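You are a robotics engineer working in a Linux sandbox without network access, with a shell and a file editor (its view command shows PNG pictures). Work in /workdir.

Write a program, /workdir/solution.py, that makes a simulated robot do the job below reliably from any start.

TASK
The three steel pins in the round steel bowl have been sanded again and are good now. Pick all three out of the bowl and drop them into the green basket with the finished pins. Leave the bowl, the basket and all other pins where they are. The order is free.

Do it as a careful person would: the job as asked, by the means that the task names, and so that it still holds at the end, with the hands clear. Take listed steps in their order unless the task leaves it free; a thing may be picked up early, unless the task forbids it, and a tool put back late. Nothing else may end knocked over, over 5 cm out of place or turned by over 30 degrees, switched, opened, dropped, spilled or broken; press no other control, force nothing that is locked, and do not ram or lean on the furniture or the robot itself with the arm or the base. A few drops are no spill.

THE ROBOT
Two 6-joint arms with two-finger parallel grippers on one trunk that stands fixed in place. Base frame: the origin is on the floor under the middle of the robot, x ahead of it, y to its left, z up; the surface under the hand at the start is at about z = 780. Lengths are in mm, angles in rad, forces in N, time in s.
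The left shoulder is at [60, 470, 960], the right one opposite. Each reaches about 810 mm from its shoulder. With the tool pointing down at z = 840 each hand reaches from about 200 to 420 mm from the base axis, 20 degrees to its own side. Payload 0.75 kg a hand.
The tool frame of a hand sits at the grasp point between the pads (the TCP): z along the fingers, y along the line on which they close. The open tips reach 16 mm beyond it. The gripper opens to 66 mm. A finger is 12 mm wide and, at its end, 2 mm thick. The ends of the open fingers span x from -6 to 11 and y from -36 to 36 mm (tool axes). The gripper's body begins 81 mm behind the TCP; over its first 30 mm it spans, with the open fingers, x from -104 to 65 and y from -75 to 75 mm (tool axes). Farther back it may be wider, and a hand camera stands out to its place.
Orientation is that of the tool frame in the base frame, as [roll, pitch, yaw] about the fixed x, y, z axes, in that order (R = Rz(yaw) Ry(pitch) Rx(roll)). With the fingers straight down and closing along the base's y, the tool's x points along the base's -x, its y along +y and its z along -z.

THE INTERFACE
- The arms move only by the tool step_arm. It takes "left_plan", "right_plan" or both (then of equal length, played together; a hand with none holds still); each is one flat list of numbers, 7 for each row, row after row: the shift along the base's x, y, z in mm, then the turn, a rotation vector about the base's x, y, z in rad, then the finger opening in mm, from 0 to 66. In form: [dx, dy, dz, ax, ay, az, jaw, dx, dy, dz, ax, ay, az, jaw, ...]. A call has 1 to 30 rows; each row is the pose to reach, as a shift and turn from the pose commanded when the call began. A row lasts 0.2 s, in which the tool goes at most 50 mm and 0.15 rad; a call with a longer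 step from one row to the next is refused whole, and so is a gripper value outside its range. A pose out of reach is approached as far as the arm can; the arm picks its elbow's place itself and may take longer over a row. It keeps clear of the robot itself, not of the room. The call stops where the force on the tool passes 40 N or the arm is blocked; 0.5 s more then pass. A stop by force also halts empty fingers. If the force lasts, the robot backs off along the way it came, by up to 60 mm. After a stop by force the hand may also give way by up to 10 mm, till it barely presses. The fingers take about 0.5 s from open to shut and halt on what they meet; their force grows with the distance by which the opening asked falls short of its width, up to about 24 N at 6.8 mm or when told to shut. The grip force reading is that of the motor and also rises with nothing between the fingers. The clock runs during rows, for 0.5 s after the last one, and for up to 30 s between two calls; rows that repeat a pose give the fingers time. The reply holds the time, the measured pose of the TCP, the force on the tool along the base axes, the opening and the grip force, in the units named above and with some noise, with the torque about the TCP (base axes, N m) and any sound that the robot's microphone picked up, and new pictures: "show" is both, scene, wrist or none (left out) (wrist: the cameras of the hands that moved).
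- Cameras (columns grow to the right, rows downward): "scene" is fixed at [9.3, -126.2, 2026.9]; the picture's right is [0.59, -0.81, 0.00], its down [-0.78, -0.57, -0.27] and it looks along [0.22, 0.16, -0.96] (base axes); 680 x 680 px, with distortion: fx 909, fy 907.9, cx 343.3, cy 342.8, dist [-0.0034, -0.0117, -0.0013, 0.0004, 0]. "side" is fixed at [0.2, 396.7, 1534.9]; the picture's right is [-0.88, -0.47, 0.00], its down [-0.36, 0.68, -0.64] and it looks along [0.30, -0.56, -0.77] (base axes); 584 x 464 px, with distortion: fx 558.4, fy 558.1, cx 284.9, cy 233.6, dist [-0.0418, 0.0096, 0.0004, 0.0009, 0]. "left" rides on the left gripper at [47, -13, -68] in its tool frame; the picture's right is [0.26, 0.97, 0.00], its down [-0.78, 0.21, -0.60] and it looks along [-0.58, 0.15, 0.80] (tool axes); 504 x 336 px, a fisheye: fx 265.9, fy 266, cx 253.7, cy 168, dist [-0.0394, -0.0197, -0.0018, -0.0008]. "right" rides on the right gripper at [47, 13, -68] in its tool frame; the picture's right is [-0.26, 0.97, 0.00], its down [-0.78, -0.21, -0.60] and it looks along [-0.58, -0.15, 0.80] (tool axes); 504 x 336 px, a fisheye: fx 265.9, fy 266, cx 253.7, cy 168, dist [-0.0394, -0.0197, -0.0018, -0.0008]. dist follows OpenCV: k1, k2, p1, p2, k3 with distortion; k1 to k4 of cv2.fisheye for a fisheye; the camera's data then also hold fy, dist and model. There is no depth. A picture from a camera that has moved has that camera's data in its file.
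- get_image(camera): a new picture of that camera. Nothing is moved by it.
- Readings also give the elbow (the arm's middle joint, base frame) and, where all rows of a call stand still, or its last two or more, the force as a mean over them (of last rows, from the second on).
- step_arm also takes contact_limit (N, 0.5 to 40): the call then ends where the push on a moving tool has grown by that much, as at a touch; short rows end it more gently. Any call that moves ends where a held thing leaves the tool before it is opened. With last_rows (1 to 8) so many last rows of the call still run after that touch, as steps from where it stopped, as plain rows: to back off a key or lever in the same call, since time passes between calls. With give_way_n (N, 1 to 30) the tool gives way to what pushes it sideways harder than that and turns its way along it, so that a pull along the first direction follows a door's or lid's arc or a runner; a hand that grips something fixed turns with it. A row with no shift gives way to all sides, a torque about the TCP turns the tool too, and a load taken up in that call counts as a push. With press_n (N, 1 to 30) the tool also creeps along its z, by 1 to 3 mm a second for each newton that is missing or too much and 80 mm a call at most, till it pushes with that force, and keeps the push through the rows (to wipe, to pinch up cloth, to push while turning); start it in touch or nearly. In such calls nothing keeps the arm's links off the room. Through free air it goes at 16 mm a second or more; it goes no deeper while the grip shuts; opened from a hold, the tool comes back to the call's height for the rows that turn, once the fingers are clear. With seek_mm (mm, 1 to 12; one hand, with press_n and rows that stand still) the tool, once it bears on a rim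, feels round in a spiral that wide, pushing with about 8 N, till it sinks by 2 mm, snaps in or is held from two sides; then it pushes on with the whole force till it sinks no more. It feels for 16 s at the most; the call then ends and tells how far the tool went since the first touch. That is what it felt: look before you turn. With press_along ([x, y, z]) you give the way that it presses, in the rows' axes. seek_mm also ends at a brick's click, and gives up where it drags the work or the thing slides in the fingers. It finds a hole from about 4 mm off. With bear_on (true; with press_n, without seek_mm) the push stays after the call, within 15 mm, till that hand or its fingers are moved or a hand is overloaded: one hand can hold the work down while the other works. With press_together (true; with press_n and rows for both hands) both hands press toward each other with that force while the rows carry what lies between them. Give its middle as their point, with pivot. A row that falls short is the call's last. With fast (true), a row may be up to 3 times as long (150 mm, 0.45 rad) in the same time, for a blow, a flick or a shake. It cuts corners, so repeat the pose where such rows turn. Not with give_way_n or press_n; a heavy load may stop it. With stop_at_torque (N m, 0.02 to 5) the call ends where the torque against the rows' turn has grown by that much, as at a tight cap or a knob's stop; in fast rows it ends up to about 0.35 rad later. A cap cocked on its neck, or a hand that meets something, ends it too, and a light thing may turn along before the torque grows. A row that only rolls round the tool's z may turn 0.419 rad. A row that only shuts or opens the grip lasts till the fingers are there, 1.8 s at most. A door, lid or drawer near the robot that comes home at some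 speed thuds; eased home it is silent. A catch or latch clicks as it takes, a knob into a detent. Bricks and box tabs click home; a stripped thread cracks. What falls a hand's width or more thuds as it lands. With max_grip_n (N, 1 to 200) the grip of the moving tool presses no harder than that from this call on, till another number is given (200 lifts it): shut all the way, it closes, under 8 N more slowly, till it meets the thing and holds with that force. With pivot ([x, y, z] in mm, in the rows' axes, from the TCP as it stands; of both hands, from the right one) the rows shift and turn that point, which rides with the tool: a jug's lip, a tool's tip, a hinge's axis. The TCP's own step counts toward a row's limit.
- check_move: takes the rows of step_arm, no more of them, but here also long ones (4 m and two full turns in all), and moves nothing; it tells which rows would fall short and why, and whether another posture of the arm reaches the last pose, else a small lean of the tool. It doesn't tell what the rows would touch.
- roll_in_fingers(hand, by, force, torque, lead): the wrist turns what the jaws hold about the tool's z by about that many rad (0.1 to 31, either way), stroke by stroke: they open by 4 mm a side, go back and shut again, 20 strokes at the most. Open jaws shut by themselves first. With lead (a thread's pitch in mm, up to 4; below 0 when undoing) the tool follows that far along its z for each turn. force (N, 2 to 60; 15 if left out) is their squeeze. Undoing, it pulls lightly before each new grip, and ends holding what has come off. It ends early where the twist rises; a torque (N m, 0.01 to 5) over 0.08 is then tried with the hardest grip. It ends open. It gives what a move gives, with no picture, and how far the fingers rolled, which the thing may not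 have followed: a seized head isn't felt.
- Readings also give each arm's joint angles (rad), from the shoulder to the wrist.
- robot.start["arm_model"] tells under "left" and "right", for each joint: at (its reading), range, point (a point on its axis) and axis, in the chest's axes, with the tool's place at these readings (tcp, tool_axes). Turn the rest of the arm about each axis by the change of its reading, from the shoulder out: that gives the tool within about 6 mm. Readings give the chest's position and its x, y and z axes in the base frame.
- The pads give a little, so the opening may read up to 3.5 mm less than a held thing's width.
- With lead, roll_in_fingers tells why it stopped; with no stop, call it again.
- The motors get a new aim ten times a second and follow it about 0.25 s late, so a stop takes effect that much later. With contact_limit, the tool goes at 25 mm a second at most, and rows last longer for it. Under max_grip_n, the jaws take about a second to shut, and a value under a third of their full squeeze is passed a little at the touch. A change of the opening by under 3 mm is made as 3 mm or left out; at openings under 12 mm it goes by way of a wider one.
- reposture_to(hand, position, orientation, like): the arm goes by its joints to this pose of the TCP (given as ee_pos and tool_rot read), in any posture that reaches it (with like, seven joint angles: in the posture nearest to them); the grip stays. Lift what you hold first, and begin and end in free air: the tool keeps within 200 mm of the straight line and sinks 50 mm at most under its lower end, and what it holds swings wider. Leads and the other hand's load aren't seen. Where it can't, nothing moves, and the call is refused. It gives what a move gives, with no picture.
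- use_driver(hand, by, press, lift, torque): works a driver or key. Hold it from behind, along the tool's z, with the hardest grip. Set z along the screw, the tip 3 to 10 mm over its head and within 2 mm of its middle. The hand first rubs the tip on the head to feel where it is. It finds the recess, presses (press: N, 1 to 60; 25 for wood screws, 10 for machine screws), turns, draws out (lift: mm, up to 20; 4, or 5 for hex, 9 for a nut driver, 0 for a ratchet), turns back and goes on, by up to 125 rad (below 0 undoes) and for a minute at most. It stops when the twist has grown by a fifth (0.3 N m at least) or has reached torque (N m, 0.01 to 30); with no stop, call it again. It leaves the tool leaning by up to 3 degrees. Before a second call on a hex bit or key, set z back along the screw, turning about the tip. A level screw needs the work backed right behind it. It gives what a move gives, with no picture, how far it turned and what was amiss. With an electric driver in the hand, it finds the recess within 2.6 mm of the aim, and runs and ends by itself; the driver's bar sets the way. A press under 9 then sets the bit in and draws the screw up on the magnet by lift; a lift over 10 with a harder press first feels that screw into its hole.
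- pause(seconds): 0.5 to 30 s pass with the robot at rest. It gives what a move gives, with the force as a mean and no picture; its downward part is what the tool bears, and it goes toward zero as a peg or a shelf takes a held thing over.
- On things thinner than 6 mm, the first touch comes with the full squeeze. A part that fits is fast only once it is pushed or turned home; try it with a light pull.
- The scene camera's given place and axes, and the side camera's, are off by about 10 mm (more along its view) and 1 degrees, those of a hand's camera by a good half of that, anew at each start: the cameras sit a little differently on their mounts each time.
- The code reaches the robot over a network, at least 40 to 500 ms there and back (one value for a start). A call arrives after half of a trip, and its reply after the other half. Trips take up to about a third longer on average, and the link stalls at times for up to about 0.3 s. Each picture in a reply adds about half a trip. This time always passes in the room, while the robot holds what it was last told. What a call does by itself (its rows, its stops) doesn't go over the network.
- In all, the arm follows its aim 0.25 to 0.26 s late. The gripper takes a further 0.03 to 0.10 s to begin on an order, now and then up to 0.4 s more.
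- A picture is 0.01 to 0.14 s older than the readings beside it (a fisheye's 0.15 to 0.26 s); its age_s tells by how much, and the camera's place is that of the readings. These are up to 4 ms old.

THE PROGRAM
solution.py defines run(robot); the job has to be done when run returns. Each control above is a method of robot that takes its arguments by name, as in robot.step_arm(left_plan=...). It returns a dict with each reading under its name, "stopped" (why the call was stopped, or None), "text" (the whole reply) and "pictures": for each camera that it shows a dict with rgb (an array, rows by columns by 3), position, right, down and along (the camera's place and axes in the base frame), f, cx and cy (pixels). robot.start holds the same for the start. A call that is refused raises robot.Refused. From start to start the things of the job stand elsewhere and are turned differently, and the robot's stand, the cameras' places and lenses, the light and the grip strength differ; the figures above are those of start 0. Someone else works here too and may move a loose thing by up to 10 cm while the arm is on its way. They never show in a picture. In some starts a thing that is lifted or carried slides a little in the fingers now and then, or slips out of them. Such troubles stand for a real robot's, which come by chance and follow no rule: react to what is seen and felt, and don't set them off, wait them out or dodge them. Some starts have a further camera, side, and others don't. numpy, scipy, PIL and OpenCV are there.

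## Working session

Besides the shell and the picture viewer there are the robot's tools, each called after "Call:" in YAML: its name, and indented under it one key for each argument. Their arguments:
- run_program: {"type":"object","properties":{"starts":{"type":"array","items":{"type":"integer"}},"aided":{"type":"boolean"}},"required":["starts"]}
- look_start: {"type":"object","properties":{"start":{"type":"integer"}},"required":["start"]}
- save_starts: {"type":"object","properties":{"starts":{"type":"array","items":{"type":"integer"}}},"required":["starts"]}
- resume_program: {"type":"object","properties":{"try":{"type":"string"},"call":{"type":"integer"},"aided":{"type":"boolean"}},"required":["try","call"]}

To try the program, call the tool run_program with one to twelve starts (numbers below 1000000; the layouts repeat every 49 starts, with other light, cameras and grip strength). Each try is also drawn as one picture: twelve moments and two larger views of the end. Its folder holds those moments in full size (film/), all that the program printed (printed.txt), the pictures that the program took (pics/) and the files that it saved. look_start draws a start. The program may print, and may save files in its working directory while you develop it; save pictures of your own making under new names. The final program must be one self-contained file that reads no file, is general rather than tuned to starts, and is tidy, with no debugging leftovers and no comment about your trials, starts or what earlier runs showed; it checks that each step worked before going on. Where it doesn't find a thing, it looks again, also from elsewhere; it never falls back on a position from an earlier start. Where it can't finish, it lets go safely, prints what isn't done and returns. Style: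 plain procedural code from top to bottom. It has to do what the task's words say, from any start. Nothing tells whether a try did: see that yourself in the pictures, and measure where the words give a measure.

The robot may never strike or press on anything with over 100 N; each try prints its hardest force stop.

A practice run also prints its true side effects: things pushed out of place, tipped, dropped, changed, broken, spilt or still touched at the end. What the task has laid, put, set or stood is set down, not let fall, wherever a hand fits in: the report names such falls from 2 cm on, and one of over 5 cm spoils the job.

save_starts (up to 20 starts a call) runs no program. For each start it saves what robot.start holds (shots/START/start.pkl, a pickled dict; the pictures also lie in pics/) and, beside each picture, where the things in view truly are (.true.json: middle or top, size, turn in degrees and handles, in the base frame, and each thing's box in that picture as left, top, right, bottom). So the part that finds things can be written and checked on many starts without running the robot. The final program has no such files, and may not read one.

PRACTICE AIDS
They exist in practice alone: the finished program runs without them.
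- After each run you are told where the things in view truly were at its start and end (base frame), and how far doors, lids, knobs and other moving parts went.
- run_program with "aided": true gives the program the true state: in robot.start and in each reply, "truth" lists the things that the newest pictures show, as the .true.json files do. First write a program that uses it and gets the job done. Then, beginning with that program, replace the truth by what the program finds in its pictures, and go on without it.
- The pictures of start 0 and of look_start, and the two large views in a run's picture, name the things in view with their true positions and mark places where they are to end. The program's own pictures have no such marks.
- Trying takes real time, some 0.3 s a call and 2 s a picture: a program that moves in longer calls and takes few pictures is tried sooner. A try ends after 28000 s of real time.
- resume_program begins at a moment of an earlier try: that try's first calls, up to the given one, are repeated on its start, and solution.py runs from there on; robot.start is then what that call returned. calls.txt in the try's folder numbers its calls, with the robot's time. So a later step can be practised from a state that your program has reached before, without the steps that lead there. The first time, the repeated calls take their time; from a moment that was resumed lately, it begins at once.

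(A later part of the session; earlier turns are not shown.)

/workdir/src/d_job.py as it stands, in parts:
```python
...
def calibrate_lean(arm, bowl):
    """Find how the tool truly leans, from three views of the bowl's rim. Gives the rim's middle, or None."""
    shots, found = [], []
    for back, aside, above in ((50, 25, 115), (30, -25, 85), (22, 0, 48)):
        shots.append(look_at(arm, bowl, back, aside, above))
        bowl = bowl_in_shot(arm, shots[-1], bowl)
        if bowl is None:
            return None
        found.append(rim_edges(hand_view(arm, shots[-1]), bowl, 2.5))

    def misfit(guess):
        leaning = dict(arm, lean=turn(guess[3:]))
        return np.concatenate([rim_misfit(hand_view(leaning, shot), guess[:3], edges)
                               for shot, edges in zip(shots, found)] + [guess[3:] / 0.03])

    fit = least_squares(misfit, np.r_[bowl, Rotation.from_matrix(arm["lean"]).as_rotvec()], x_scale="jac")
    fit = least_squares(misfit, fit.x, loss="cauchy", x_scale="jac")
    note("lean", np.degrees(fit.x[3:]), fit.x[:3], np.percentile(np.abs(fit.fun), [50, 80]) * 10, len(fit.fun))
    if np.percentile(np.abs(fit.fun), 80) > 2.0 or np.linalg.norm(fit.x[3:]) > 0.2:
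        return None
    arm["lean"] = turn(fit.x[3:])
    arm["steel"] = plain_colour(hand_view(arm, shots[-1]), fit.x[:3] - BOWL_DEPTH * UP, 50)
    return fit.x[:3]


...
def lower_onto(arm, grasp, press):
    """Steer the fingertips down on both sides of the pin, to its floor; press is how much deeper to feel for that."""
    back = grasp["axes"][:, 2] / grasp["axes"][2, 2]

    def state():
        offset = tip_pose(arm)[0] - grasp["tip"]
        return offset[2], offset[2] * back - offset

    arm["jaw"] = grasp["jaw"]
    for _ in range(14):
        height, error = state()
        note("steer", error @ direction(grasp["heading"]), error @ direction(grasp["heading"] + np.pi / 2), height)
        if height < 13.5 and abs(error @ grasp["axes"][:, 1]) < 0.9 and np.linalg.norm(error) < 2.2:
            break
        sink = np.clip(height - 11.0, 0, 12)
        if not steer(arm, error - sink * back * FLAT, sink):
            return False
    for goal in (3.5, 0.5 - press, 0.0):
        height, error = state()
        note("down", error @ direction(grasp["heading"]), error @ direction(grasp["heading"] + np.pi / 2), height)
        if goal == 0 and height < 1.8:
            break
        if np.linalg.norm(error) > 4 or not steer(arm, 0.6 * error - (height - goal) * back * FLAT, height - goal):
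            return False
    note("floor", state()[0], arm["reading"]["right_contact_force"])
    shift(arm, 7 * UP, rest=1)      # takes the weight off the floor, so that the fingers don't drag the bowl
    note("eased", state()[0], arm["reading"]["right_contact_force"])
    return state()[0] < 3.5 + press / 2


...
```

```bash
cd /workdir && ls shots; for d in shots/*; do [ -f $d/pics/000_side.png ] || echo "no side: $d"; done; for d in runs/*; do [ -f $d/pics/000_side.png ] || echo "no side: $d"; done; grep -v "steer\|down " runs/012_start59/notes.txt | sed -n '/#104 /,/#161 /p' | cut -c1-170; grep "steer\|down " runs/012_start59/notes.txt | sed -n '/#10[5-9] /,/#130 /p'
```

```text
0
1
10
11
12
13
14
15
16
17
18
19
2
3
4
5
6
7
8
9
#104 t176   . pins_in_basket ({centre:[413.3 89.3 792.3] angle:1.03 match:0.88}, {centre:[518.3 91.3 792.3] angle:1.56 match:0.85}, {centre:[533.3 148.3 792.3] angle:0.59
#104 t176 count 4 2 2 0 [3.1 1.8 0.0]
#106 t184   . find_bowl [359.3 -107.9 840.8]
#106 t184   . fit_rim [361.2 -109.0 840.8]
#106 t184   . find_pins ({centre:[355.2 -81.3 792.8] angle:1.46 match:0.76})
#109 t190   . find_pins ({centre:[361.2 -79.9 792.8] angle:1.43 match:0.80})
#109 t190 refind [6.0 1.4 0.0] -2.10 0.80 32.00
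#114 t196 floor 3.61 (-8.50, -10.00, 11.60)
#115 t197 eased 4.11 (-5.70, -5.50, 3.50)
#115 t197   . lower_onto False
#115 t197   . pick False
#118 t204   . find_basket {centre:[539.3 126.3 857.3] angle:3.08 match:0.63}
#119 t204   . pins_in_basket ({centre:[412.3 88.3 792.3] angle:1.04 match:0.88}, {centre:[518.3 91.3 792.3] angle:1.56 match:0.84}, {centre:[533.3 148.3 792.3] angle:0.59
#119 t204 count 4 2 2 1 [3.0 0.7 0.0]
#121 t212   . find_bowl [359.2 -113.0 840.8]
#121 t212   . fit_rim [360.0 -110.4 841.0]
#121 t212   . find_pins ({centre:[353.5 -82.9 793.0] angle:1.44 match:0.80})
#124 t217   . find_pins ({centre:[355.0 -81.9 793.0] angle:1.47 match:0.82})
#124 t217 refind [1.5 1.0 0.0] 1.78 0.82 32.00
#129 t223 floor 4.31 (5.40, 3.60, 15.70)
#130 t224 eased 4.41 (10.20, 7.80, 9.30)
#130 t224   . lower_onto False
#130 t224   . pick False
#133 t231   . find_basket {centre:[539.3 126.3 857.5] angle:3.08 match:0.63}
#134 t231   . pins_in_basket ({centre:[413.3 89.3 792.5] angle:1.03 match:0.88}, {centre:[518.3 91.3 792.5] angle:1.57 match:0.84}, {centre:[533.3 148.3 792.5] angle:0.59
#134 t231 count 4 2 2 2 [1.9 -0.7 0.0]
#136 t239   . find_bowl [362.0 -110.4 841.0]
#136 t239   . fit_rim [359.9 -110.3 840.8]
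#136 t239   . find_pins ({centre:[353.9 -82.3 792.8] angle:1.43 match:0.80})
#139 t244   . find_pins ({centre:[354.9 -81.3 792.8] angle:1.47 match:0.80})
#139 t244 refind [1.0 1.0 0.0] 2.03 0.80 32.00
#144 t251 floor 4.43 (-3.80, -4.70, 15.80)
#145 t252 eased 4.85 (-7.10, -6.00, 7.20)
#145 t252   . lower_onto False
#145 t252   . pick False
#148 t258   . find_basket {centre:[539.4 126.3 857.3] angle:3.08 match:0.63}
#149 t258   . pins_in_basket ({centre:[412.4 88.3 792.3] angle:1.04 match:0.88}, {centre:[518.4 91.3 792.3] angle:1.57 match:0.85}, {centre:[533.4 148.3 792.3] angle:0.59
#149 t258 count 4 2 2 3 [1.8 -0.7 0.0]
#151 t266   . find_bowl [357.9 -110.3 840.8]
#151 t266   . fit_rim [359.5 -110.4 840.8]
#151 t266   . find_pins ({centre:[353.2 -82.9 792.8] angle:1.43 match:0.79})
#154 t272   . find_pins ({centre:[354.7 -81.4 792.8] angle:1.48 match:0.82})
#154 t272 refind [1.5 1.5 0.0] 3.08 0.82 32.00
#159 t278 floor 4.43 (-9.30, -12.70, 12.80)
#160 t280 eased 4.86 (-4.00, -4.00, 6.20)
#160 t280   . lower_onto True
#161 t281 shut 5.30 3.80 18.00 5.80 14.00
#109 t190 steer 5.66 -5.11 35.65
#110 t191 steer 3.75 -2.56 22.05
#111 t193 steer 0.80 -0.23 12.37
#111 t193 down 0.80 -0.23 12.37
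#112 t194 down -3.32 0.82 7.19
#113 t195 down -3.67 1.51 4.01
#124 t217 steer 6.83 -0.07 35.08
#125 t219 steer 0.22 -1.07 24.06
#126 t220 steer -0.24 0.20 11.70
#126 t220 down -0.24 0.20 11.70
#127 t221 down -0.86 -0.07 6.01
#128 t222 down -1.04 0.43 4.51
#139 t244 steer 6.97 -0.88 36.00
#140 t246 steer 1.57 -0.74 22.11
#141 t247 steer -1.46 0.73 12.40
#141 t247 down -1.46 0.73 12.40
#142 t249 down -1.58 0.01 6.23
#143 t250 down -1.51 0.52 4.43
#154 t272 steer 8.23 -0.27 35.31
#155 t274 steer 1.45 -1.67 21.91
#156 t275 steer -0.47 0.46 11.93
#156 t275 down -0.47 0.46 11.93
#157 t276 down -1.89 0.75 4.83
#158 t277 down -1.94 0.87 4.53
```

```bash
cd /workdir && sed -i 's/    return state()\[0\] < 3.5 + press \/ 2/    return state()[0] < 5.5/' src/d_job.py && cat src/[a-d]_*.py tools/devwrap.py > solution.py; python3 -c "import solution"; cat > tools/brief.sh <<'E'
#!/bin/bash
# one line for each try of a run
for d in /workdir/runs/$1_start*; do
  echo "$(basename $d) side=$([ -f $d/pics/000_side.png ] && echo 1 || echo 0) leans=$(grep -c ' lean ' $d/notes.txt) res=$(grep ' lean ' $d/notes.txt | sed 's/.*\[\(.*\)\] [0-9]*$/\1/' | paste -sd,) stops=$(grep -c '!!' $d/notes.txt) shut=$(grep ' shut ' $d/notes.txt | awk '{printf "%s@%s ",$4,$5}') $(grep ' count ' $d/notes.txt | tail -1 | cut -d' ' -f2-) nref=$(grep -c refind $d/notes.txt) nre=$(grep -c recheck $d/notes.txt)"
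done
E
chmod +x tools/brief.sh
```

```text
(no output)
```

Call:
run_program:
  starts: [490000,490001,735002,735003,98004,98005,4906,4907,980008,980009,245010,245011]

```text
start 490000: the program ran to its end; ended at 133 s after 90 calls; force stops 0; side effects: none; picture: runs/013_start490000/film.png
truly, at the start (base frame, mm): rejected pin middle [296.0, -102.0, 788.0], turned -82.0 degrees; green basket middle [371.0, 129.0, 817.0], turned 87.0 degrees; rejected pin middle [310.0, -107.0, 788.0], turned 95.0 degrees; rejected pin middle [324.0, -105.0, 788.0], turned -96.0 degrees; rough pin middle [415.0, -245.0, 800.0], turned -138.0 degrees; rough pin middle [393.0, -268.0, 796.0], turned -170.0 degrees; rough pin middle [422.0, -258.0, 797.0], turned -93.0 degrees; rough pin middle [428.0, -249.0, 798.0], turned 120.0 degrees; rough pin middle [389.0, -259.0, 795.0], turned -165.0 degrees; rough pin middle [409.0, -258.0, 793.0], turned -72.0 degrees; rough pin middle [414.0, -293.0, 791.0], turned 60.0 degrees; rough pin middle [450.0, -233.0, 799.0], turned -2.0 degrees; rough pin middle [425.0, -303.0, 791.0], turned -148.0 degrees; rough pin middle [464.0, -253.0, 799.0], turned 166.0 degrees; rough pin middle [446.0, -296.0, 790.0], turned 63.0 degrees; rough pin middle [393.0, -263.0, 789.0], turned 113.0 degrees
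truly, at the end (base frame, mm): rejected pin middle [269.0, 85.0, 787.0], turned -112.0 degrees; green basket middle [371.0, 129.0, 817.0], turned 87.0 degrees; rejected pin middle [283.0, 83.0, 787.0], turned 67.0 degrees; rejected pin middle [254.0, 85.0, 787.0], turned -111.0 degrees; on-off key middle [289.0, 469.0, 817.0], slid to -0.0 (shut 0.0, open 2.0); tare key middle [282.0, 505.0, 817.0], slid to -0.0 (shut 0.0, open 2.0); sanding sponge middle [305.0, -372.0, 793.0]; parts scale middle [342.0, 537.0, 802.0], turned -80.0 degrees; rough pin middle [390.0, -381.0, 784.0], turned 125.0 degrees; rough pin middle [371.0, -343.0, 784.0], turned 83.0 degrees; rough pin middle [388.0, -365.0, 784.0], turned -47.0 degrees; rough pin middle [393.0, -353.0, 784.0], turned 128.0 degrees; rough pin middle [429.0, -435.0, 784.0], turned 35.0 degrees; rough pin middle [418.0, -379.0, 784.0], turned 59.0 degrees; rough pin middle [415.0, -368.0, 784.0], turned 47.0 degrees; rough pin middle [412.0, -344.0, 784.0], turned 80.0 degrees
truly, parts that move: on-off key slides from 0 (shut) to 2 (open) mm: -0 at the start, -0 to -0 on the way, -0 at the end; tare key slides from 0 (shut) to 2 (open) mm: -0 at the start, -0 to -0 on the way, -0 at the end
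Done: all three pins are in the basket.

start 490001: the program ran to its end; ended at 141 s after 93 calls; force stops 0; side effects: none; picture: runs/013_start490001/film.png
truly, at the start (base frame, mm): rejected pin middle [346.0, -52.0, 788.0], turned -82.0 degrees; green basket middle [479.0, 239.0, 817.0], turned 5.0 degrees; rejected pin middle [360.0, -57.0, 788.0], turned 95.0 degrees; rejected pin middle [374.0, -55.0, 788.0], turned -96.0 degrees; steel bowl middle [360.0, -55.0, 809.0], turned -90.0 degrees; rough pin middle [416.0, -125.0, 784.0], turned -156.0 degrees; rough pin middle [402.0, -191.0, 784.0], turned 62.0 degrees; rough pin middle [407.0, -207.0, 788.0], turned -153.0 degrees; rough pin middle [453.0, -184.0, 793.0], turned 30.0 degrees; rough pin middle [439.0, -209.0, 795.0], turned -165.0 degrees; rough pin middle [438.0, -186.0, 784.0], turned -9.0 degrees; rough pin middle [426.0, -204.0, 784.0], turned -32.0 degrees; rough pin middle [465.0, -195.0, 800.0], turned -138.0 degrees; rough pin middle [452.0, -162.0, 784.0], turned 36.0 degrees; rough pin middle [443.0, -218.0, 796.0], turned -170.0 degrees; rough pin middle [410.0, -219.0, 784.0], turned -146.0 degrees
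truly, at the end (base frame, mm): rejected pin middle [425.0, 119.0, 787.0], turned -124.0 degrees; green basket middle [479.0, 239.0, 817.0], turned 4.0 degrees; rejected pin middle [456.0, 117.0, 787.0], turned 54.0 degrees; rejected pin middle [440.0, 114.0, 787.0], turned -125.0 degrees; on-off key middle [339.0, 519.0, 817.0], slid to -0.0 (shut 0.0, open 2.0); tare key middle [332.0, 555.0, 817.0], slid to -0.0 (shut 0.0, open 2.0); sanding sponge middle [355.0, -322.0, 793.0]; parts scale middle [392.0, 587.0, 802.0], turned -80.0 degrees; pink rag middle [409.0, -590.0, 783.0], its own corners [[355.0, -546.0, 781.0], [353.0, -551.0, 783.0], [354.0, -553.0, 784.0], [357.0, -548.0, 787.0]], 27% lying open; rough pin middle [440.0, -331.0, 784.0], turned 125.0 degrees; rough pin middle [438.0, -315.0, 784.0], turned -47.0 degrees; rough pin middle [421.0, -293.0, 784.0], turned 83.0 degrees; rough pin middle [479.0, -385.0, 784.0], turned 35.0 degrees; rough pin middle [443.0, -303.0, 784.0], turned 128.0 degrees; rough pin middle [468.0, -329.0, 784.0], turned 59.0 degrees; rough pin middle [465.0, -318.0, 784.0], turned 47.0 degrees
truly, parts that move: on-off key slides from 0 (shut) to 2 (open) mm: -0 at the start, -0 to -0 on the way, -0 at the end; tare key slides from 0 (shut) to 2 (open) mm: -0 at the start, -0 to -0 on the way, -0 at the end
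Done: all three pins are in the basket.

start 735002: the program ran to its end; ended at 135 s after 91 calls; force stops 0; side effects: none; picture: runs/013_start735002/film.png
truly, at the start (base frame, mm): rejected pin middle [346.0, -52.0, 788.0], turned -82.0 degrees; green basket middle [552.0, 164.0, 817.0], turned -90.0 degrees; rejected pin middle [360.0, -57.0, 788.0], turned 95.0 degrees; rejected pin middle [374.0, -55.0, 788.0], turned -96.0 degrees; steel bowl middle [360.0, -55.0, 809.0], turned -90.0 degrees; finished pin middle [538.0, 117.0, 787.0], turned 13.0 degrees; finished pin middle [543.0, 188.0, 787.0], turned -10.0 degrees; finished pin middle [558.0, 142.0, 787.0], turned -144.0 degrees; rough pin middle [416.0, -125.0, 784.0], turned -156.0 degrees; rough pin middle [402.0, -191.0, 784.0], turned 62.0 degrees; rough pin middle [407.0, -207.0, 788.0], turned -153.0 degrees; finished pin middle [570.0, 198.0, 787.0], turned -86.0 degrees; rough pin middle [439.0, -209.0, 795.0], turned -165.0 degrees; rough pin middle [410.0, -219.0, 784.0], turned -146.0 degrees; rough pin middle [453.0, -184.0, 793.0], turned 30.0 degrees; rough pin middle [426.0, -204.0, 784.0], turned -32.0 degrees
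truly, at the end (base frame, mm): rejected pin middle [429.0, 108.0, 787.0], turned -125.0 degrees; green basket middle [552.0, 164.0, 817.0], turned -90.0 degrees; rejected pin middle [445.0, 109.0, 787.0], turned 55.0 degrees; rejected pin middle [462.0, 106.0, 787.0], turned -127.0 degrees; on-off key middle [339.0, 519.0, 817.0], slid to -0.0 (shut 0.0, open 2.0); tare key middle [332.0, 555.0, 817.0], slid to -0.0 (shut 0.0, open 2.0); sanding sponge middle [355.0, -322.0, 793.0]; parts scale middle [392.0, 587.0, 802.0], turned -80.0 degrees; pink rag middle [408.0, -590.0, 783.0], its own corners [[355.0, -546.0, 781.0], [353.0, -551.0, 783.0], [354.0, -553.0, 784.0], [356.0, -548.0, 787.0]], 27% lying open; rough pin middle [440.0, -331.0, 784.0], turned 125.0 degrees; rough pin middle [438.0, -315.0, 784.0], turned -47.0 degrees; rough pin middle [421.0, -293.0, 784.0], turned 83.0 degrees; rough pin middle [479.0, -385.0, 784.0], turned 35.0 degrees; rough pin middle [443.0, -303.0, 784.0], turned 128.0 degrees; rough pin middle [468.0, -330.0, 784.0], turned 59.0 degrees; rough pin middle [465.0, -318.0, 784.0], turned 47.0 degrees
truly, parts that move: on-off key slides from 0 (shut) to 2 (open) mm: -0 at the start, -0 to -0 on the way, -0 at the end; tare key slides from 0 (shut) to 2 (open) mm: -0 at the start, -0 to -0 on the way, -0 at the end
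Done: all three pins are in the basket.

start 735003: the program ran to its end; ended at 136 s after 92 calls; force stops 0; side effects: none; picture: runs/013_start735003/film.png
truly, at the start (base frame, mm): rejected pin middle [296.0, -52.0, 788.0], turned -82.0 degrees; green basket middle [508.0, 218.0, 817.0], turned -85.0 degrees; rejected pin middle [310.0, -57.0, 788.0], turned 95.0 degrees; rejected pin middle [324.0, -55.0, 788.0], turned -96.0 degrees; steel bowl middle [310.0, -55.0, 809.0], turned -90.0 degrees; rough pin middle [366.0, -125.0, 784.0], turned -156.0 degrees; rough pin middle [403.0, -184.0, 793.0], turned 30.0 degrees; rough pin middle [415.0, -196.0, 800.0], turned -138.0 degrees; rough pin middle [443.0, -152.0, 797.0], turned 99.0 degrees; rough pin middle [402.0, -162.0, 784.0], turned 36.0 degrees; rough pin middle [352.0, -191.0, 784.0], turned 62.0 degrees; open pin bag middle [558.0, -69.0, 881.0]; rough pin middle [389.0, -209.0, 795.0], turned -165.0 degrees; rough pin middle [357.0, -207.0, 788.0], turned -153.0 degrees; rough pin middle [388.0, -186.0, 784.0], turned -9.0 degrees; rough pin middle [412.0, -191.0, 792.0], turned 56.0 degrees
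truly, at the end (base frame, mm): rejected pin middle [400.0, 152.0, 787.0], turned -119.0 degrees; green basket middle [508.0, 218.0, 817.0], turned -85.0 degrees; rejected pin middle [428.0, 159.0, 787.0], turned 60.0 degrees; rejected pin middle [401.0, 185.0, 787.0], turned -117.0 degrees; on-off key middle [289.0, 519.0, 817.0], slid to -0.0 (shut 0.0, open 2.0); tare key middle [282.0, 555.0, 817.0], slid to -0.0 (shut 0.0, open 2.0); sanding sponge middle [305.0, -322.0, 793.0]; parts scale middle [342.0, 587.0, 802.0], turned -80.0 degrees; rough pin middle [390.0, -331.0, 784.0], turned 125.0 degrees; rough pin middle [429.0, -385.0, 784.0], turned 35.0 degrees; rough pin middle [388.0, -315.0, 784.0], turned -47.0 degrees; pink rag middle [358.0, -590.0, 783.0], its own corners [[305.0, -546.0, 781.0], [303.0, -551.0, 783.0], [304.0, -553.0, 784.0], [306.0, -548.0, 787.0]], 27% lying open; rough pin middle [371.0, -293.0, 784.0], turned 83.0 degrees; rough pin middle [418.0, -330.0, 784.0], turned 59.0 degrees; rough pin middle [393.0, -303.0, 784.0], turned 128.0 degrees; rough pin middle [415.0, -318.0, 784.0], turned 47.0 degrees
truly, parts that move: on-off key slides from 0 (shut) to 2 (open) mm: -0 at the start, -0 to -0 on the way, -0 at the end; tare key slides from 0 (shut) to 2 (open) mm: -0 at the start, -0 to -0 on the way, -0 at the end
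Done: all three pins are in the basket.

start 98004: the program ran to its end; ended at 130 s after 92 calls; force stops 0; side effects: none; picture: runs/013_start98004/film.png
truly, at the start (base frame, mm): rejected pin middle [296.0, -152.0, 788.0], turned -82.0 degrees; green basket middle [420.0, 71.0, 817.0], turned -94.0 degrees; rejected pin middle [310.0, -157.0, 788.0], turned 95.0 degrees; rejected pin middle [324.0, -155.0, 788.0], turned -96.0 degrees; finished pin middle [403.0, 25.0, 787.0], turned 10.0 degrees; finished pin middle [412.0, 96.0, 787.0], turned -14.0 degrees; finished pin middle [425.0, 48.0, 787.0], turned -147.0 degrees; finished pin middle [440.0, 104.0, 787.0], turned -90.0 degrees; rough pin middle [415.0, -295.0, 800.0], turned -138.0 degrees; rough pin middle [393.0, -318.0, 796.0], turned -170.0 degrees; open pin bag middle [558.0, -169.0, 881.0]; rough pin middle [428.0, -299.0, 798.0], turned 120.0 degrees; rough pin middle [389.0, -309.0, 795.0], turned -165.0 degrees; rough pin middle [422.0, -308.0, 797.0], turned -93.0 degrees; rough pin middle [450.0, -283.0, 799.0], turned -2.0 degrees; rough pin middle [409.0, -308.0, 793.0], turned -72.0 degrees
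truly, at the end (base frame, mm): rejected pin middle [302.0, 32.0, 787.0], turned -117.0 degrees; green basket middle [420.0, 71.0, 817.0], turned -94.0 degrees; rejected pin middle [332.0, 31.0, 787.0], turned 60.0 degrees; rejected pin middle [315.0, 27.0, 787.0], turned -119.0 degrees; tare key middle [282.0, 455.0, 817.0], slid to -0.0 (shut 0.0, open 2.0); on-off key middle [289.0, 419.0, 817.0], slid to -0.0 (shut 0.0, open 2.0); sanding sponge middle [305.0, -422.0, 793.0]; parts scale middle [342.0, 487.0, 802.0], turned -80.0 degrees; rough pin middle [371.0, -393.0, 784.0], turned 83.0 degrees; rough pin middle [388.0, -415.0, 784.0], turned -47.0 degrees; rough pin middle [390.0, -431.0, 784.0], turned 125.0 degrees; rough pin middle [393.0, -403.0, 784.0], turned 128.0 degrees; rough pin middle [398.0, -379.0, 784.0], turned -161.0 degrees; rough pin middle [389.0, -360.0, 784.0], turned -79.0 degrees; rough pin middle [415.0, -418.0, 784.0], turned 47.0 degrees; rough pin middle [378.0, -339.0, 784.0], turned 9.0 degrees
truly, parts that move: tare key slides from 0 (shut) to 2 (open) mm: -0 at the start, -0 to -0 on the way, -0 at the end; on-off key slides from 0 (shut) to 2 (open) mm: -0 at the start, -0 to -0 on the way, -0 at the end
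Done: all three pins are in the basket.

start 98005: the program ran to its end; ended at 165 s after 93 calls; force stops 0; side effects: none; picture: runs/013_start98005/film.png
truly, at the start (base frame, mm): rejected pin middle [296.0, -102.0, 788.0], turned -82.0 degrees; green basket middle [462.0, 121.0, 817.0], turned 90.0 degrees; rejected pin middle [310.0, -107.0, 788.0], turned 95.0 degrees; rejected pin middle [324.0, -105.0, 788.0], turned -96.0 degrees; rough pin middle [415.0, -246.0, 800.0], turned -138.0 degrees; rough pin middle [403.0, -234.0, 793.0], turned 30.0 degrees; rough pin middle [389.0, -259.0, 795.0], turned -165.0 degrees; rough pin middle [443.0, -202.0, 797.0], turned 99.0 degrees; rough pin middle [392.0, -268.0, 796.0], turned -170.0 degrees; rough pin middle [428.0, -249.0, 798.0], turned 120.0 degrees; rough pin middle [421.0, -258.0, 797.0], turned -93.0 degrees; rough pin middle [412.0, -241.0, 792.0], turned 56.0 degrees; rough pin middle [450.0, -233.0, 799.0], turned -2.0 degrees; rough pin middle [439.0, -227.0, 796.0], turned 30.0 degrees; rough pin middle [409.0, -258.0, 793.0], turned -72.0 degrees; rough pin middle [366.0, -175.0, 784.0], turned -156.0 degrees
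truly, at the end (base frame, mm): rejected pin middle [348.0, 71.0, 787.0], turned -120.0 degrees; green basket middle [462.0, 121.0, 817.0], turned 90.0 degrees; rejected pin middle [389.0, 72.0, 787.0], turned 56.0 degrees; rejected pin middle [366.0, 68.0, 787.0], turned -122.0 degrees; on-off key middle [289.0, 469.0, 817.0], slid to -0.0 (shut 0.0, open 2.0); tare key middle [282.0, 505.0, 817.0], slid to -0.0 (shut 0.0, open 2.0); sanding sponge middle [305.0, -372.0, 793.0]; parts scale middle [342.0, 537.0, 802.0], turned -80.0 degrees; rough pin middle [390.0, -381.0, 784.0], turned 125.0 degrees; rough pin middle [388.0, -365.0, 784.0], turned -47.0 degrees; rough pin middle [371.0, -343.0, 784.0], turned 83.0 degrees; rough pin middle [393.0, -353.0, 784.0], turned 128.0 degrees; rough pin middle [429.0, -435.0, 784.0], turned 35.0 degrees; rough pin middle [418.0, -380.0, 784.0], turned 59.0 degrees; rough pin middle [415.0, -368.0, 784.0], turned 47.0 degrees; rough pin middle [412.0, -344.0, 784.0], turned 80.0 degrees
truly, parts that move: on-off key slides from 0 (shut) to 2 (open) mm: -0 at the start, -0 to -0 on the way, -0 at the end; tare key slides from 0 (shut) to 2 (open) mm: -0 at the start, -0 to -0 on the way, -0 at the end
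Done: all three pins are in the basket.

start 4906: the program ran to its end; ended at 165 s after 90 calls; force stops 0; side effects: none; picture: runs/013_start4906/film.png
truly, at the start (base frame, mm): rejected pin middle [296.0, -152.0, 788.0], turned -82.0 degrees; green basket middle [481.0, 90.0, 817.0], turned 77.0 degrees; rejected pin middle [310.0, -157.0, 788.0], turned 95.0 degrees; rejected pin middle [324.0, -155.0, 788.0], turned -96.0 degrees; steel bowl middle [310.0, -155.0, 809.0], turned -90.0 degrees; finished pin middle [456.0, 61.0, 787.0], turned 81.0 degrees; rough pin middle [366.0, -225.0, 784.0], turned -156.0 degrees; finished pin middle [485.0, 64.0, 787.0], turned 158.0 degrees; open pin bag middle [558.0, -169.0, 881.0]; rough pin middle [352.0, -291.0, 784.0], turned 62.0 degrees; finished pin middle [480.0, 113.0, 787.0], turned 24.0 degrees; rough pin middle [357.0, -307.0, 788.0], turned -153.0 degrees; rough pin middle [403.0, -284.0, 793.0], turned 30.0 degrees; rough pin middle [389.0, -309.0, 795.0], turned -165.0 degrees; rough pin middle [415.0, -296.0, 800.0], turned -138.0 degrees; rough pin middle [392.0, -318.0, 796.0], turned -170.0 degrees
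truly, at the end (base frame, mm): rejected pin middle [356.0, 55.0, 787.0], turned -120.0 degrees; green basket middle [481.0, 90.0, 817.0], turned 77.0 degrees; rejected pin middle [396.0, 48.0, 787.0], turned 56.0 degrees; rejected pin middle [375.0, 52.0, 787.0], turned -122.0 degrees; tare key middle [282.0, 455.0, 817.0], slid to -0.0 (shut 0.0, open 2.0); on-off key middle [289.0, 419.0, 817.0], slid to -0.0 (shut 0.0, open 2.0); sanding sponge middle [305.0, -422.0, 793.0]; parts scale middle [342.0, 487.0, 802.0], turned -80.0 degrees; rough pin middle [371.0, -393.0, 784.0], turned 83.0 degrees; rough pin middle [388.0, -415.0, 784.0], turned -47.0 degrees; rough pin middle [390.0, -431.0, 784.0], turned 125.0 degrees; rough pin middle [393.0, -403.0, 784.0], turned 128.0 degrees; rough pin middle [398.0, -379.0, 784.0], turned -161.0 degrees; rough pin middle [389.0, -360.0, 784.0], turned -79.0 degrees; rough pin middle [415.0, -418.0, 784.0], turned 47.0 degrees; rough pin middle [377.0, -339.0, 784.0], turned 9.0 degrees
truly, parts that move: tare key slides from 0 (shut) to 2 (open) mm: -0 at the start, -0 to -0 on the way, -0 at the end; on-off key slides from 0 (shut) to 2 (open) mm: -0 at the start, -0 to -0 on the way, -0 at the end
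Done: all three pins are in the basket.

start 4907: the program ran to its end; ended at 150 s after 90 calls; force stops 0; side effects: none; picture: runs/013_start4907/film.png
truly, at the start (base frame, mm): rejected pin middle [346.0, -102.0, 788.0], turned -82.0 degrees; green basket middle [408.0, 231.0, 817.0], turned -98.0 degrees; rejected pin middle [360.0, -107.0, 788.0], turned 95.0 degrees; rejected pin middle [374.0, -105.0, 788.0], turned -96.0 degrees; steel bowl middle [360.0, -105.0, 809.0], turned -90.0 degrees; finished pin middle [387.0, 187.0, 787.0], turned 5.0 degrees; rough pin middle [416.0, -175.0, 784.0], turned -156.0 degrees; finished pin middle [411.0, 208.0, 787.0], turned -152.0 degrees; rough pin middle [402.0, -241.0, 784.0], turned 62.0 degrees; rough pin middle [407.0, -257.0, 788.0], turned -153.0 degrees; rough pin middle [453.0, -234.0, 793.0], turned 30.0 degrees; finished pin middle [402.0, 256.0, 787.0], turned -18.0 degrees; rough pin middle [439.0, -259.0, 795.0], turned -165.0 degrees; rough pin middle [438.0, -236.0, 784.0], turned -9.0 degrees; rough pin middle [426.0, -254.0, 784.0], turned -32.0 degrees; rough pin middle [452.0, -212.0, 784.0], turned 36.0 degrees
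truly, at the end (base frame, mm): rejected pin middle [283.0, 193.0, 787.0], turned -112.0 degrees; green basket middle [408.0, 231.0, 817.0], turned -98.0 degrees; rejected pin middle [314.0, 192.0, 787.0], turned 66.0 degrees; rejected pin middle [298.0, 192.0, 787.0], turned -113.0 degrees; on-off key middle [339.0, 469.0, 817.0], slid to -0.0 (shut 0.0, open 2.0); tare key middle [332.0, 505.0, 817.0], slid to -0.0 (shut 0.0, open 2.0); sanding sponge middle [355.0, -372.0, 793.0]; parts scale middle [392.0, 537.0, 802.0], turned -80.0 degrees; rough pin middle [421.0, -343.0, 784.0], turned 83.0 degrees; rough pin middle [440.0, -381.0, 784.0], turned 125.0 degrees; rough pin middle [438.0, -365.0, 784.0], turned -47.0 degrees; rough pin middle [443.0, -353.0, 784.0], turned 128.0 degrees; rough pin middle [468.0, -379.0, 784.0], turned 59.0 degrees; rough pin middle [479.0, -435.0, 784.0], turned 35.0 degrees; rough pin middle [465.0, -368.0, 784.0], turned 47.0 degrees; rough pin middle [448.0, -329.0, 784.0], turned -161.0 degrees
truly, parts that move: on-off key slides from 0 (shut) to 2 (open) mm: -0 at the start, -0 to -0 on the way, -0 at the end; tare key slides from 0 (shut) to 2 (open) mm: -0 at the start, -0 to -0 on the way, -0 at the end
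Done: all three pins are in the basket.

start 980008: the program ran to its end; ended at 152 s after 92 calls; force stops 0; side effects: none; picture: runs/013_start980008/film.png
truly, at the start (base frame, mm): rejected pin middle [296.0, -102.0, 788.0], turned -82.0 degrees; green basket middle [393.0, 179.0, 817.0], turned 92.0 degrees; rejected pin middle [310.0, -107.0, 788.0], turned 95.0 degrees; rejected pin middle [324.0, -105.0, 788.0], turned -96.0 degrees; rough pin middle [415.0, -246.0, 800.0], turned -138.0 degrees; rough pin middle [403.0, -234.0, 793.0], turned 30.0 degrees; rough pin middle [389.0, -259.0, 795.0], turned -165.0 degrees; rough pin middle [392.0, -268.0, 796.0], turned -170.0 degrees; rough pin middle [443.0, -202.0, 797.0], turned 99.0 degrees; rough pin middle [428.0, -249.0, 798.0], turned 120.0 degrees; rough pin middle [421.0, -258.0, 797.0], turned -93.0 degrees; rough pin middle [412.0, -241.0, 792.0], turned 56.0 degrees; rough pin middle [450.0, -233.0, 799.0], turned -2.0 degrees; rough pin middle [409.0, -258.0, 793.0], turned -72.0 degrees; rough pin middle [439.0, -227.0, 796.0], turned 30.0 degrees; finished pin middle [376.0, 144.0, 787.0], turned 96.0 degrees
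truly, at the end (base frame, mm): rejected pin middle [282.0, 121.0, 787.0], turned -111.0 degrees; green basket middle [393.0, 179.0, 817.0], turned 92.0 degrees; rejected pin middle [322.0, 123.0, 787.0], turned 66.0 degrees; rejected pin middle [301.0, 120.0, 787.0], turned -113.0 degrees; on-off key middle [289.0, 469.0, 817.0], slid to -0.0 (shut 0.0, open 2.0); tare key middle [282.0, 505.0, 817.0], slid to -0.0 (shut 0.0, open 2.0); sanding sponge middle [305.0, -372.0, 793.0]; parts scale middle [342.0, 537.0, 802.0], turned -80.0 degrees; rough pin middle [390.0, -381.0, 784.0], turned 125.0 degrees; rough pin middle [371.0, -343.0, 784.0], turned 83.0 degrees; rough pin middle [388.0, -365.0, 784.0], turned -47.0 degrees; rough pin middle [393.0, -353.0, 784.0], turned 128.0 degrees; rough pin middle [429.0, -435.0, 784.0], turned 35.0 degrees; rough pin middle [418.0, -380.0, 784.0], turned 59.0 degrees; rough pin middle [415.0, -368.0, 784.0], turned 47.0 degrees; rough pin middle [412.0, -344.0, 784.0], turned 80.0 degrees
truly, parts that move: on-off key slides from 0 (shut) to 2 (open) mm: -0 at the start, -0 to -0 on the way, -0 at the end; tare key slides from 0 (shut) to 2 (open) mm: -0 at the start, -0 to -0 on the way, -0 at the end
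Done: all three pins are in the basket.

start 980009: the program ran to its end; ended at 150 s after 91 calls; force stops 0; side effects: none; picture: runs/013_start980009/film.png
truly, at the start (base frame, mm): rejected pin middle [346.0, -102.0, 788.0], turned -82.0 degrees; green basket middle [527.0, 161.0, 817.0], turned 91.0 degrees; rejected pin middle [360.0, -107.0, 788.0], turned 95.0 degrees; rejected pin middle [374.0, -105.0, 788.0], turned -96.0 degrees; steel bowl middle [360.0, -105.0, 809.0], turned -90.0 degrees; rough pin middle [407.0, -257.0, 788.0], turned -153.0 degrees; rough pin middle [402.0, -241.0, 784.0], turned 62.0 degrees; rough pin middle [439.0, -259.0, 795.0], turned -165.0 degrees; rough pin middle [442.0, -268.0, 796.0], turned -170.0 degrees; rough pin middle [453.0, -234.0, 793.0], turned 30.0 degrees; rough pin middle [465.0, -246.0, 800.0], turned -138.0 degrees; rough pin middle [416.0, -175.0, 784.0], turned -156.0 degrees; rough pin middle [426.0, -254.0, 784.0], turned -32.0 degrees; rough pin middle [410.0, -269.0, 784.0], turned -146.0 degrees; rough pin middle [438.0, -236.0, 784.0], turned -9.0 degrees; rough pin middle [431.0, -270.0, 787.0], turned 20.0 degrees
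truly, at the end (base frame, mm): rejected pin middle [408.0, 105.0, 787.0], turned -122.0 degrees; green basket middle [527.0, 161.0, 817.0], turned 91.0 degrees; rejected pin middle [438.0, 108.0, 787.0], turned 56.0 degrees; rejected pin middle [422.0, 104.0, 787.0], turned -123.0 degrees; on-off key middle [339.0, 469.0, 817.0], slid to -0.0 (shut 0.0, open 2.0); tare key middle [332.0, 505.0, 817.0], slid to -0.0 (shut 0.0, open 2.0); sanding sponge middle [355.0, -372.0, 793.0]; parts scale middle [392.0, 537.0, 802.0], turned -80.0 degrees; rough pin middle [421.0, -343.0, 784.0], turned 83.0 degrees; rough pin middle [440.0, -381.0, 784.0], turned 125.0 degrees; rough pin middle [438.0, -365.0, 784.0], turned -47.0 degrees; rough pin middle [443.0, -353.0, 784.0], turned 128.0 degrees; rough pin middle [468.0, -380.0, 784.0], turned 59.0 degrees; rough pin middle [479.0, -435.0, 784.0], turned 35.0 degrees; rough pin middle [465.0, -368.0, 784.0], turned 47.0 degrees; rough pin middle [448.0, -329.0, 784.0], turned -161.0 degrees
truly, parts that move: on-off key slides from 0 (shut) to 2 (open) mm: -0 at the start, -0 to -0 on the way, -0 at the end; tare key slides from 0 (shut) to 2 (open) mm: -0 at the start, -0 to -0 on the way, -0 at the end
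Done: all three pins are in the basket.

start 245010: the program ran to its end; ended at 157 s after 91 calls; force stops 0; side effects: none; picture: runs/013_start245010/film.png
truly, at the start (base frame, mm): rejected pin middle [346.0, -102.0, 788.0], turned -82.0 degrees; green basket middle [537.0, 125.0, 817.0], turned 87.0 degrees; rejected pin middle [360.0, -107.0, 788.0], turned 95.0 degrees; rejected pin middle [374.0, -105.0, 788.0], turned -96.0 degrees; steel bowl middle [360.0, -105.0, 809.0], turned -90.0 degrees; rough pin middle [402.0, -241.0, 784.0], turned 62.0 degrees; rough pin middle [407.0, -257.0, 788.0], turned -153.0 degrees; rough pin middle [439.0, -259.0, 795.0], turned -165.0 degrees; rough pin middle [410.0, -269.0, 784.0], turned -146.0 degrees; rough pin middle [453.0, -234.0, 793.0], turned 30.0 degrees; rough pin middle [443.0, -268.0, 796.0], turned -170.0 degrees; rough pin middle [426.0, -254.0, 784.0], turned -32.0 degrees; rough pin middle [465.0, -245.0, 800.0], turned -138.0 degrees; finished pin middle [517.0, 92.0, 787.0], turned 90.0 degrees; rough pin middle [438.0, -236.0, 784.0], turned -9.0 degrees; rough pin middle [431.0, -270.0, 787.0], turned 20.0 degrees
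truly, at the end (base frame, mm): rejected pin middle [409.0, 76.0, 787.0], turned -127.0 degrees; green basket middle [537.0, 125.0, 817.0], turned 87.0 degrees; rejected pin middle [425.0, 75.0, 787.0], turned 52.0 degrees; rejected pin middle [439.0, 74.0, 787.0], turned -129.0 degrees; on-off key middle [339.0, 469.0, 817.0], slid to -0.0 (shut 0.0, open 2.0); tare key middle [332.0, 505.0, 817.0], slid to -0.0 (shut 0.0, open 2.0); sanding sponge middle [355.0, -372.0, 793.0]; parts scale middle [392.0, 537.0, 802.0], turned -80.0 degrees; rough pin middle [440.0, -381.0, 784.0], turned 125.0 degrees; rough pin middle [421.0, -343.0, 784.0], turned 83.0 degrees; rough pin middle [438.0, -365.0, 784.0], turned -47.0 degrees; rough pin middle [443.0, -353.0, 784.0], turned 128.0 degrees; rough pin middle [479.0, -435.0, 784.0], turned 35.0 degrees; rough pin middle [468.0, -379.0, 784.0], turned 59.0 degrees; rough pin middle [465.0, -368.0, 784.0], turned 47.0 degrees; rough pin middle [448.0, -329.0, 784.0], turned -161.0 degrees
truly, parts that move: on-off key slides from 0 (shut) to 2 (open) mm: -0 at the start, -0 to -0 on the way, -0 at the end; tare key slides from 0 (shut) to 2 (open) mm: -0 at the start, -0 to -0 on the way, -0 at the end
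Done: all three pins are in the basket.

start 245011: the program ran to its end; ended at 158 s after 91 calls; force stops 0; side effects: none; picture: runs/013_start245011/film.png
truly, at the start (base frame, mm): rejected pin middle [296.0, -52.0, 788.0], turned -82.0 degrees; green basket middle [504.0, 172.0, 817.0], turned -97.0 degrees; rejected pin middle [310.0, -57.0, 788.0], turned 95.0 degrees; rejected pin middle [324.0, -55.0, 788.0], turned -96.0 degrees; steel bowl middle [310.0, -55.0, 809.0], turned -90.0 degrees; rough pin middle [357.0, -207.0, 788.0], turned -153.0 degrees; rough pin middle [352.0, -191.0, 784.0], turned 62.0 degrees; rough pin middle [389.0, -209.0, 795.0], turned -165.0 degrees; rough pin middle [366.0, -125.0, 784.0], turned -156.0 degrees; rough pin middle [403.0, -184.0, 793.0], turned 30.0 degrees; rough pin middle [415.0, -195.0, 800.0], turned -138.0 degrees; rough pin middle [393.0, -218.0, 796.0], turned -170.0 degrees; rough pin middle [376.0, -204.0, 784.0], turned -32.0 degrees; rough pin middle [388.0, -186.0, 784.0], turned -9.0 degrees; rough pin middle [360.0, -219.0, 784.0], turned -146.0 degrees; rough pin middle [412.0, -191.0, 792.0], turned 56.0 degrees
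truly, at the end (base frame, mm): rejected pin middle [381.0, 128.0, 787.0], turned -117.0 degrees; green basket middle [504.0, 172.0, 817.0], turned -97.0 degrees; rejected pin middle [404.0, 126.0, 787.0], turned 61.0 degrees; rejected pin middle [421.0, 123.0, 787.0], turned -120.0 degrees; on-off key middle [289.0, 519.0, 817.0], slid to -0.0 (shut 0.0, open 2.0); tare key middle [282.0, 555.0, 817.0], slid to -0.0 (shut 0.0, open 2.0); sanding sponge middle [305.0, -322.0, 793.0]; parts scale middle [342.0, 587.0, 802.0], turned -80.0 degrees; rough pin middle [390.0, -331.0, 784.0], turned 125.0 degrees; rough pin middle [429.0, -385.0, 784.0], turned 35.0 degrees; rough pin middle [388.0, -315.0, 784.0], turned -47.0 degrees; pink rag middle [359.0, -590.0, 783.0], its own corners [[305.0, -546.0, 781.0], [303.0, -551.0, 783.0], [304.0, -553.0, 784.0], [307.0, -548.0, 787.0]], 27% lying open; rough pin middle [371.0, -293.0, 784.0], turned 83.0 degrees; rough pin middle [418.0, -329.0, 784.0], turned 59.0 degrees; rough pin middle [393.0, -303.0, 784.0], turned 128.0 degrees; rough pin middle [415.0, -318.0, 784.0], turned 47.0 degrees
truly, parts that move: on-off key slides from 0 (shut) to 2 (open) mm: -0 at the start, -0 to -0 on the way, -0 at the end; tare key slides from 0 (shut) to 2 (open) mm: -0 at the start, -0 to -0 on the way, -0 at the end
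Done: all three pins are in the basket.
```

```bash
cd /workdir && tools/brief.sh 013; grep -h " lean " runs/013*/notes.txt | cut -d' ' -f3-
```

```text
013_start245010 side=1 leans=1 res=4.7 9.3 stops=0 shut=5.00@0.34 5.00@0.64 5.00@0.24  t152 count 4 3 3 0 [3.1 2.5 0.0] nref=3 nre=3
013_start245011 side=1 leans=1 res=3.3 7.7 stops=0 shut=5.20@0.46 5.20@0.46 5.20@0.64  t153 count 4 3 3 0 [0.1 -0.3 0.0] nref=3 nre=3
013_start490000 side=1 leans=1 res=5.5 13.1 stops=0 shut=5.30@1.01 5.30@0.87 5.30@1.12  t130 count 4 3 3 0 [0.0 0.6 0.0] nref=3 nre=3
013_start490001 side=1 leans=1 res=5.2 9.9 stops=0 shut=5.10@0.98 5.10@1.31 5.10@1.51  t137 count 4 3 3 0 [1.7 -0.1 0.0] nref=3 nre=3
013_start4906 side=1 leans=1 res=4.2 7.5 stops=0 shut=5.20@0.77 5.20@0.99 5.20@0.85  t160 count 4 3 3 0 [0.2 0.3 0.0] nref=3 nre=3
013_start4907 side=1 leans=1 res=3.3 6.0 stops=0 shut=5.00@0.89 5.00@1.01 5.00@1.33  t146 count 4 3 3 0 [-1.4 0.4 0.0] nref=3 nre=3
013_start735002 side=1 leans=1 res=2.1 4.0 stops=0 shut=5.30@1.03 5.30@0.36 5.30@0.45  t131 count 4 3 3 0 [1.3 0.5 0.0] nref=3 nre=3
013_start735003 side=1 leans=1 res=2.9 6.5 stops=0 shut=5.00@0.80 5.00@0.74 5.00@0.45  t133 count 4 3 3 0 [-0.0 0.1 0.0] nref=3 nre=3
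013_start980008 side=1 leans=1 res=4.9 10.1 stops=0 shut=5.10@0.39 5.10@0.07 5.10@0.54  t148 count 4 3 3 0 [-0.3 0.1 0.0] nref=3 nre=3
013_start980009 side=1 leans=1 res=3.7 7.7 stops=0 shut=5.40@1.18 5.40@1.36 5.40@1.44  t146 count 4 3 3 0 [2.0 0.4 0.0] nref=3 nre=3
013_start98004 side=1 leans=1 res=3.9 7.3 stops=0 shut=5.10@0.67 5.10@0.94 5.10@0.55  t127 count 4 3 3 0 [0.1 0.6 0.0] nref=3 nre=3
013_start98005 side=1 leans=1 res=4.0 7.2 stops=0 shut=5.10@0.69 5.10@0.16 5.10@0.72  t161 count 4 3 3 0 [2.0 0.8 0.0] nref=3 nre=3
lean [-3.4 -6.8 5.7] [357.9 -110.5 838.5] [4.7 9.3] 198
lean [1.1 -0.2 1.8] [311.0 -56.9 835.3] [3.3 7.7] 240
lean [-0.7 -1.1 -3.0] [311.7 -106.9 833.8] [5.5 13.1] 238
lean [-5.1 -1.9 0.0] [356.3 -49.9 837.6] [5.2 9.9] 229
lean [-1.9 -0.2 -1.8] [309.0 -152.3 835.2] [4.2 7.5] 250
lean [-1.4 -3.8 1.4] [360.7 -109.5 835.4] [3.3 6.0] 211
lean [-2.5 -2.8 0.1] [357.9 -54.0 837.7] [2.1 4.0] 227
lean [0.9 -1.1 1.5] [311.6 -59.4 835.5] [2.9 6.5] 284
lean [-0.8 0.1 -3.8] [308.5 -99.8 838.6] [4.9 10.1] 229
lean [-3.6 -3.4 5.4] [358.0 -105.8 837.4] [3.7 7.7] 233
lean [-1.5 -1.5 -2.2] [309.8 -154.8 837.4] [3.9 7.3] 267
lean [-3.3 -5.0 3.8] [309.2 -105.8 838.9] [4.0 7.2] 254
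```

```bash
cd /workdir && sed -i 's/80) > 2.0 or np.linalg.norm(fit.x\[3:\]) > 0.2:/80) > 3.0 or np.linalg.norm(fit.x[3:]) > 0.3:/' src/d_job.py && grep -n "80) >" src/d_job.py && cat src/[a-d]_*.py tools/devwrap.py > solution.py; python3 -c "import solution"
```

```text
69:    if np.percentile(np.abs(fit.fun), 80) > 3.0 or np.linalg.norm(fit.x[3:]) > 0.3:
```

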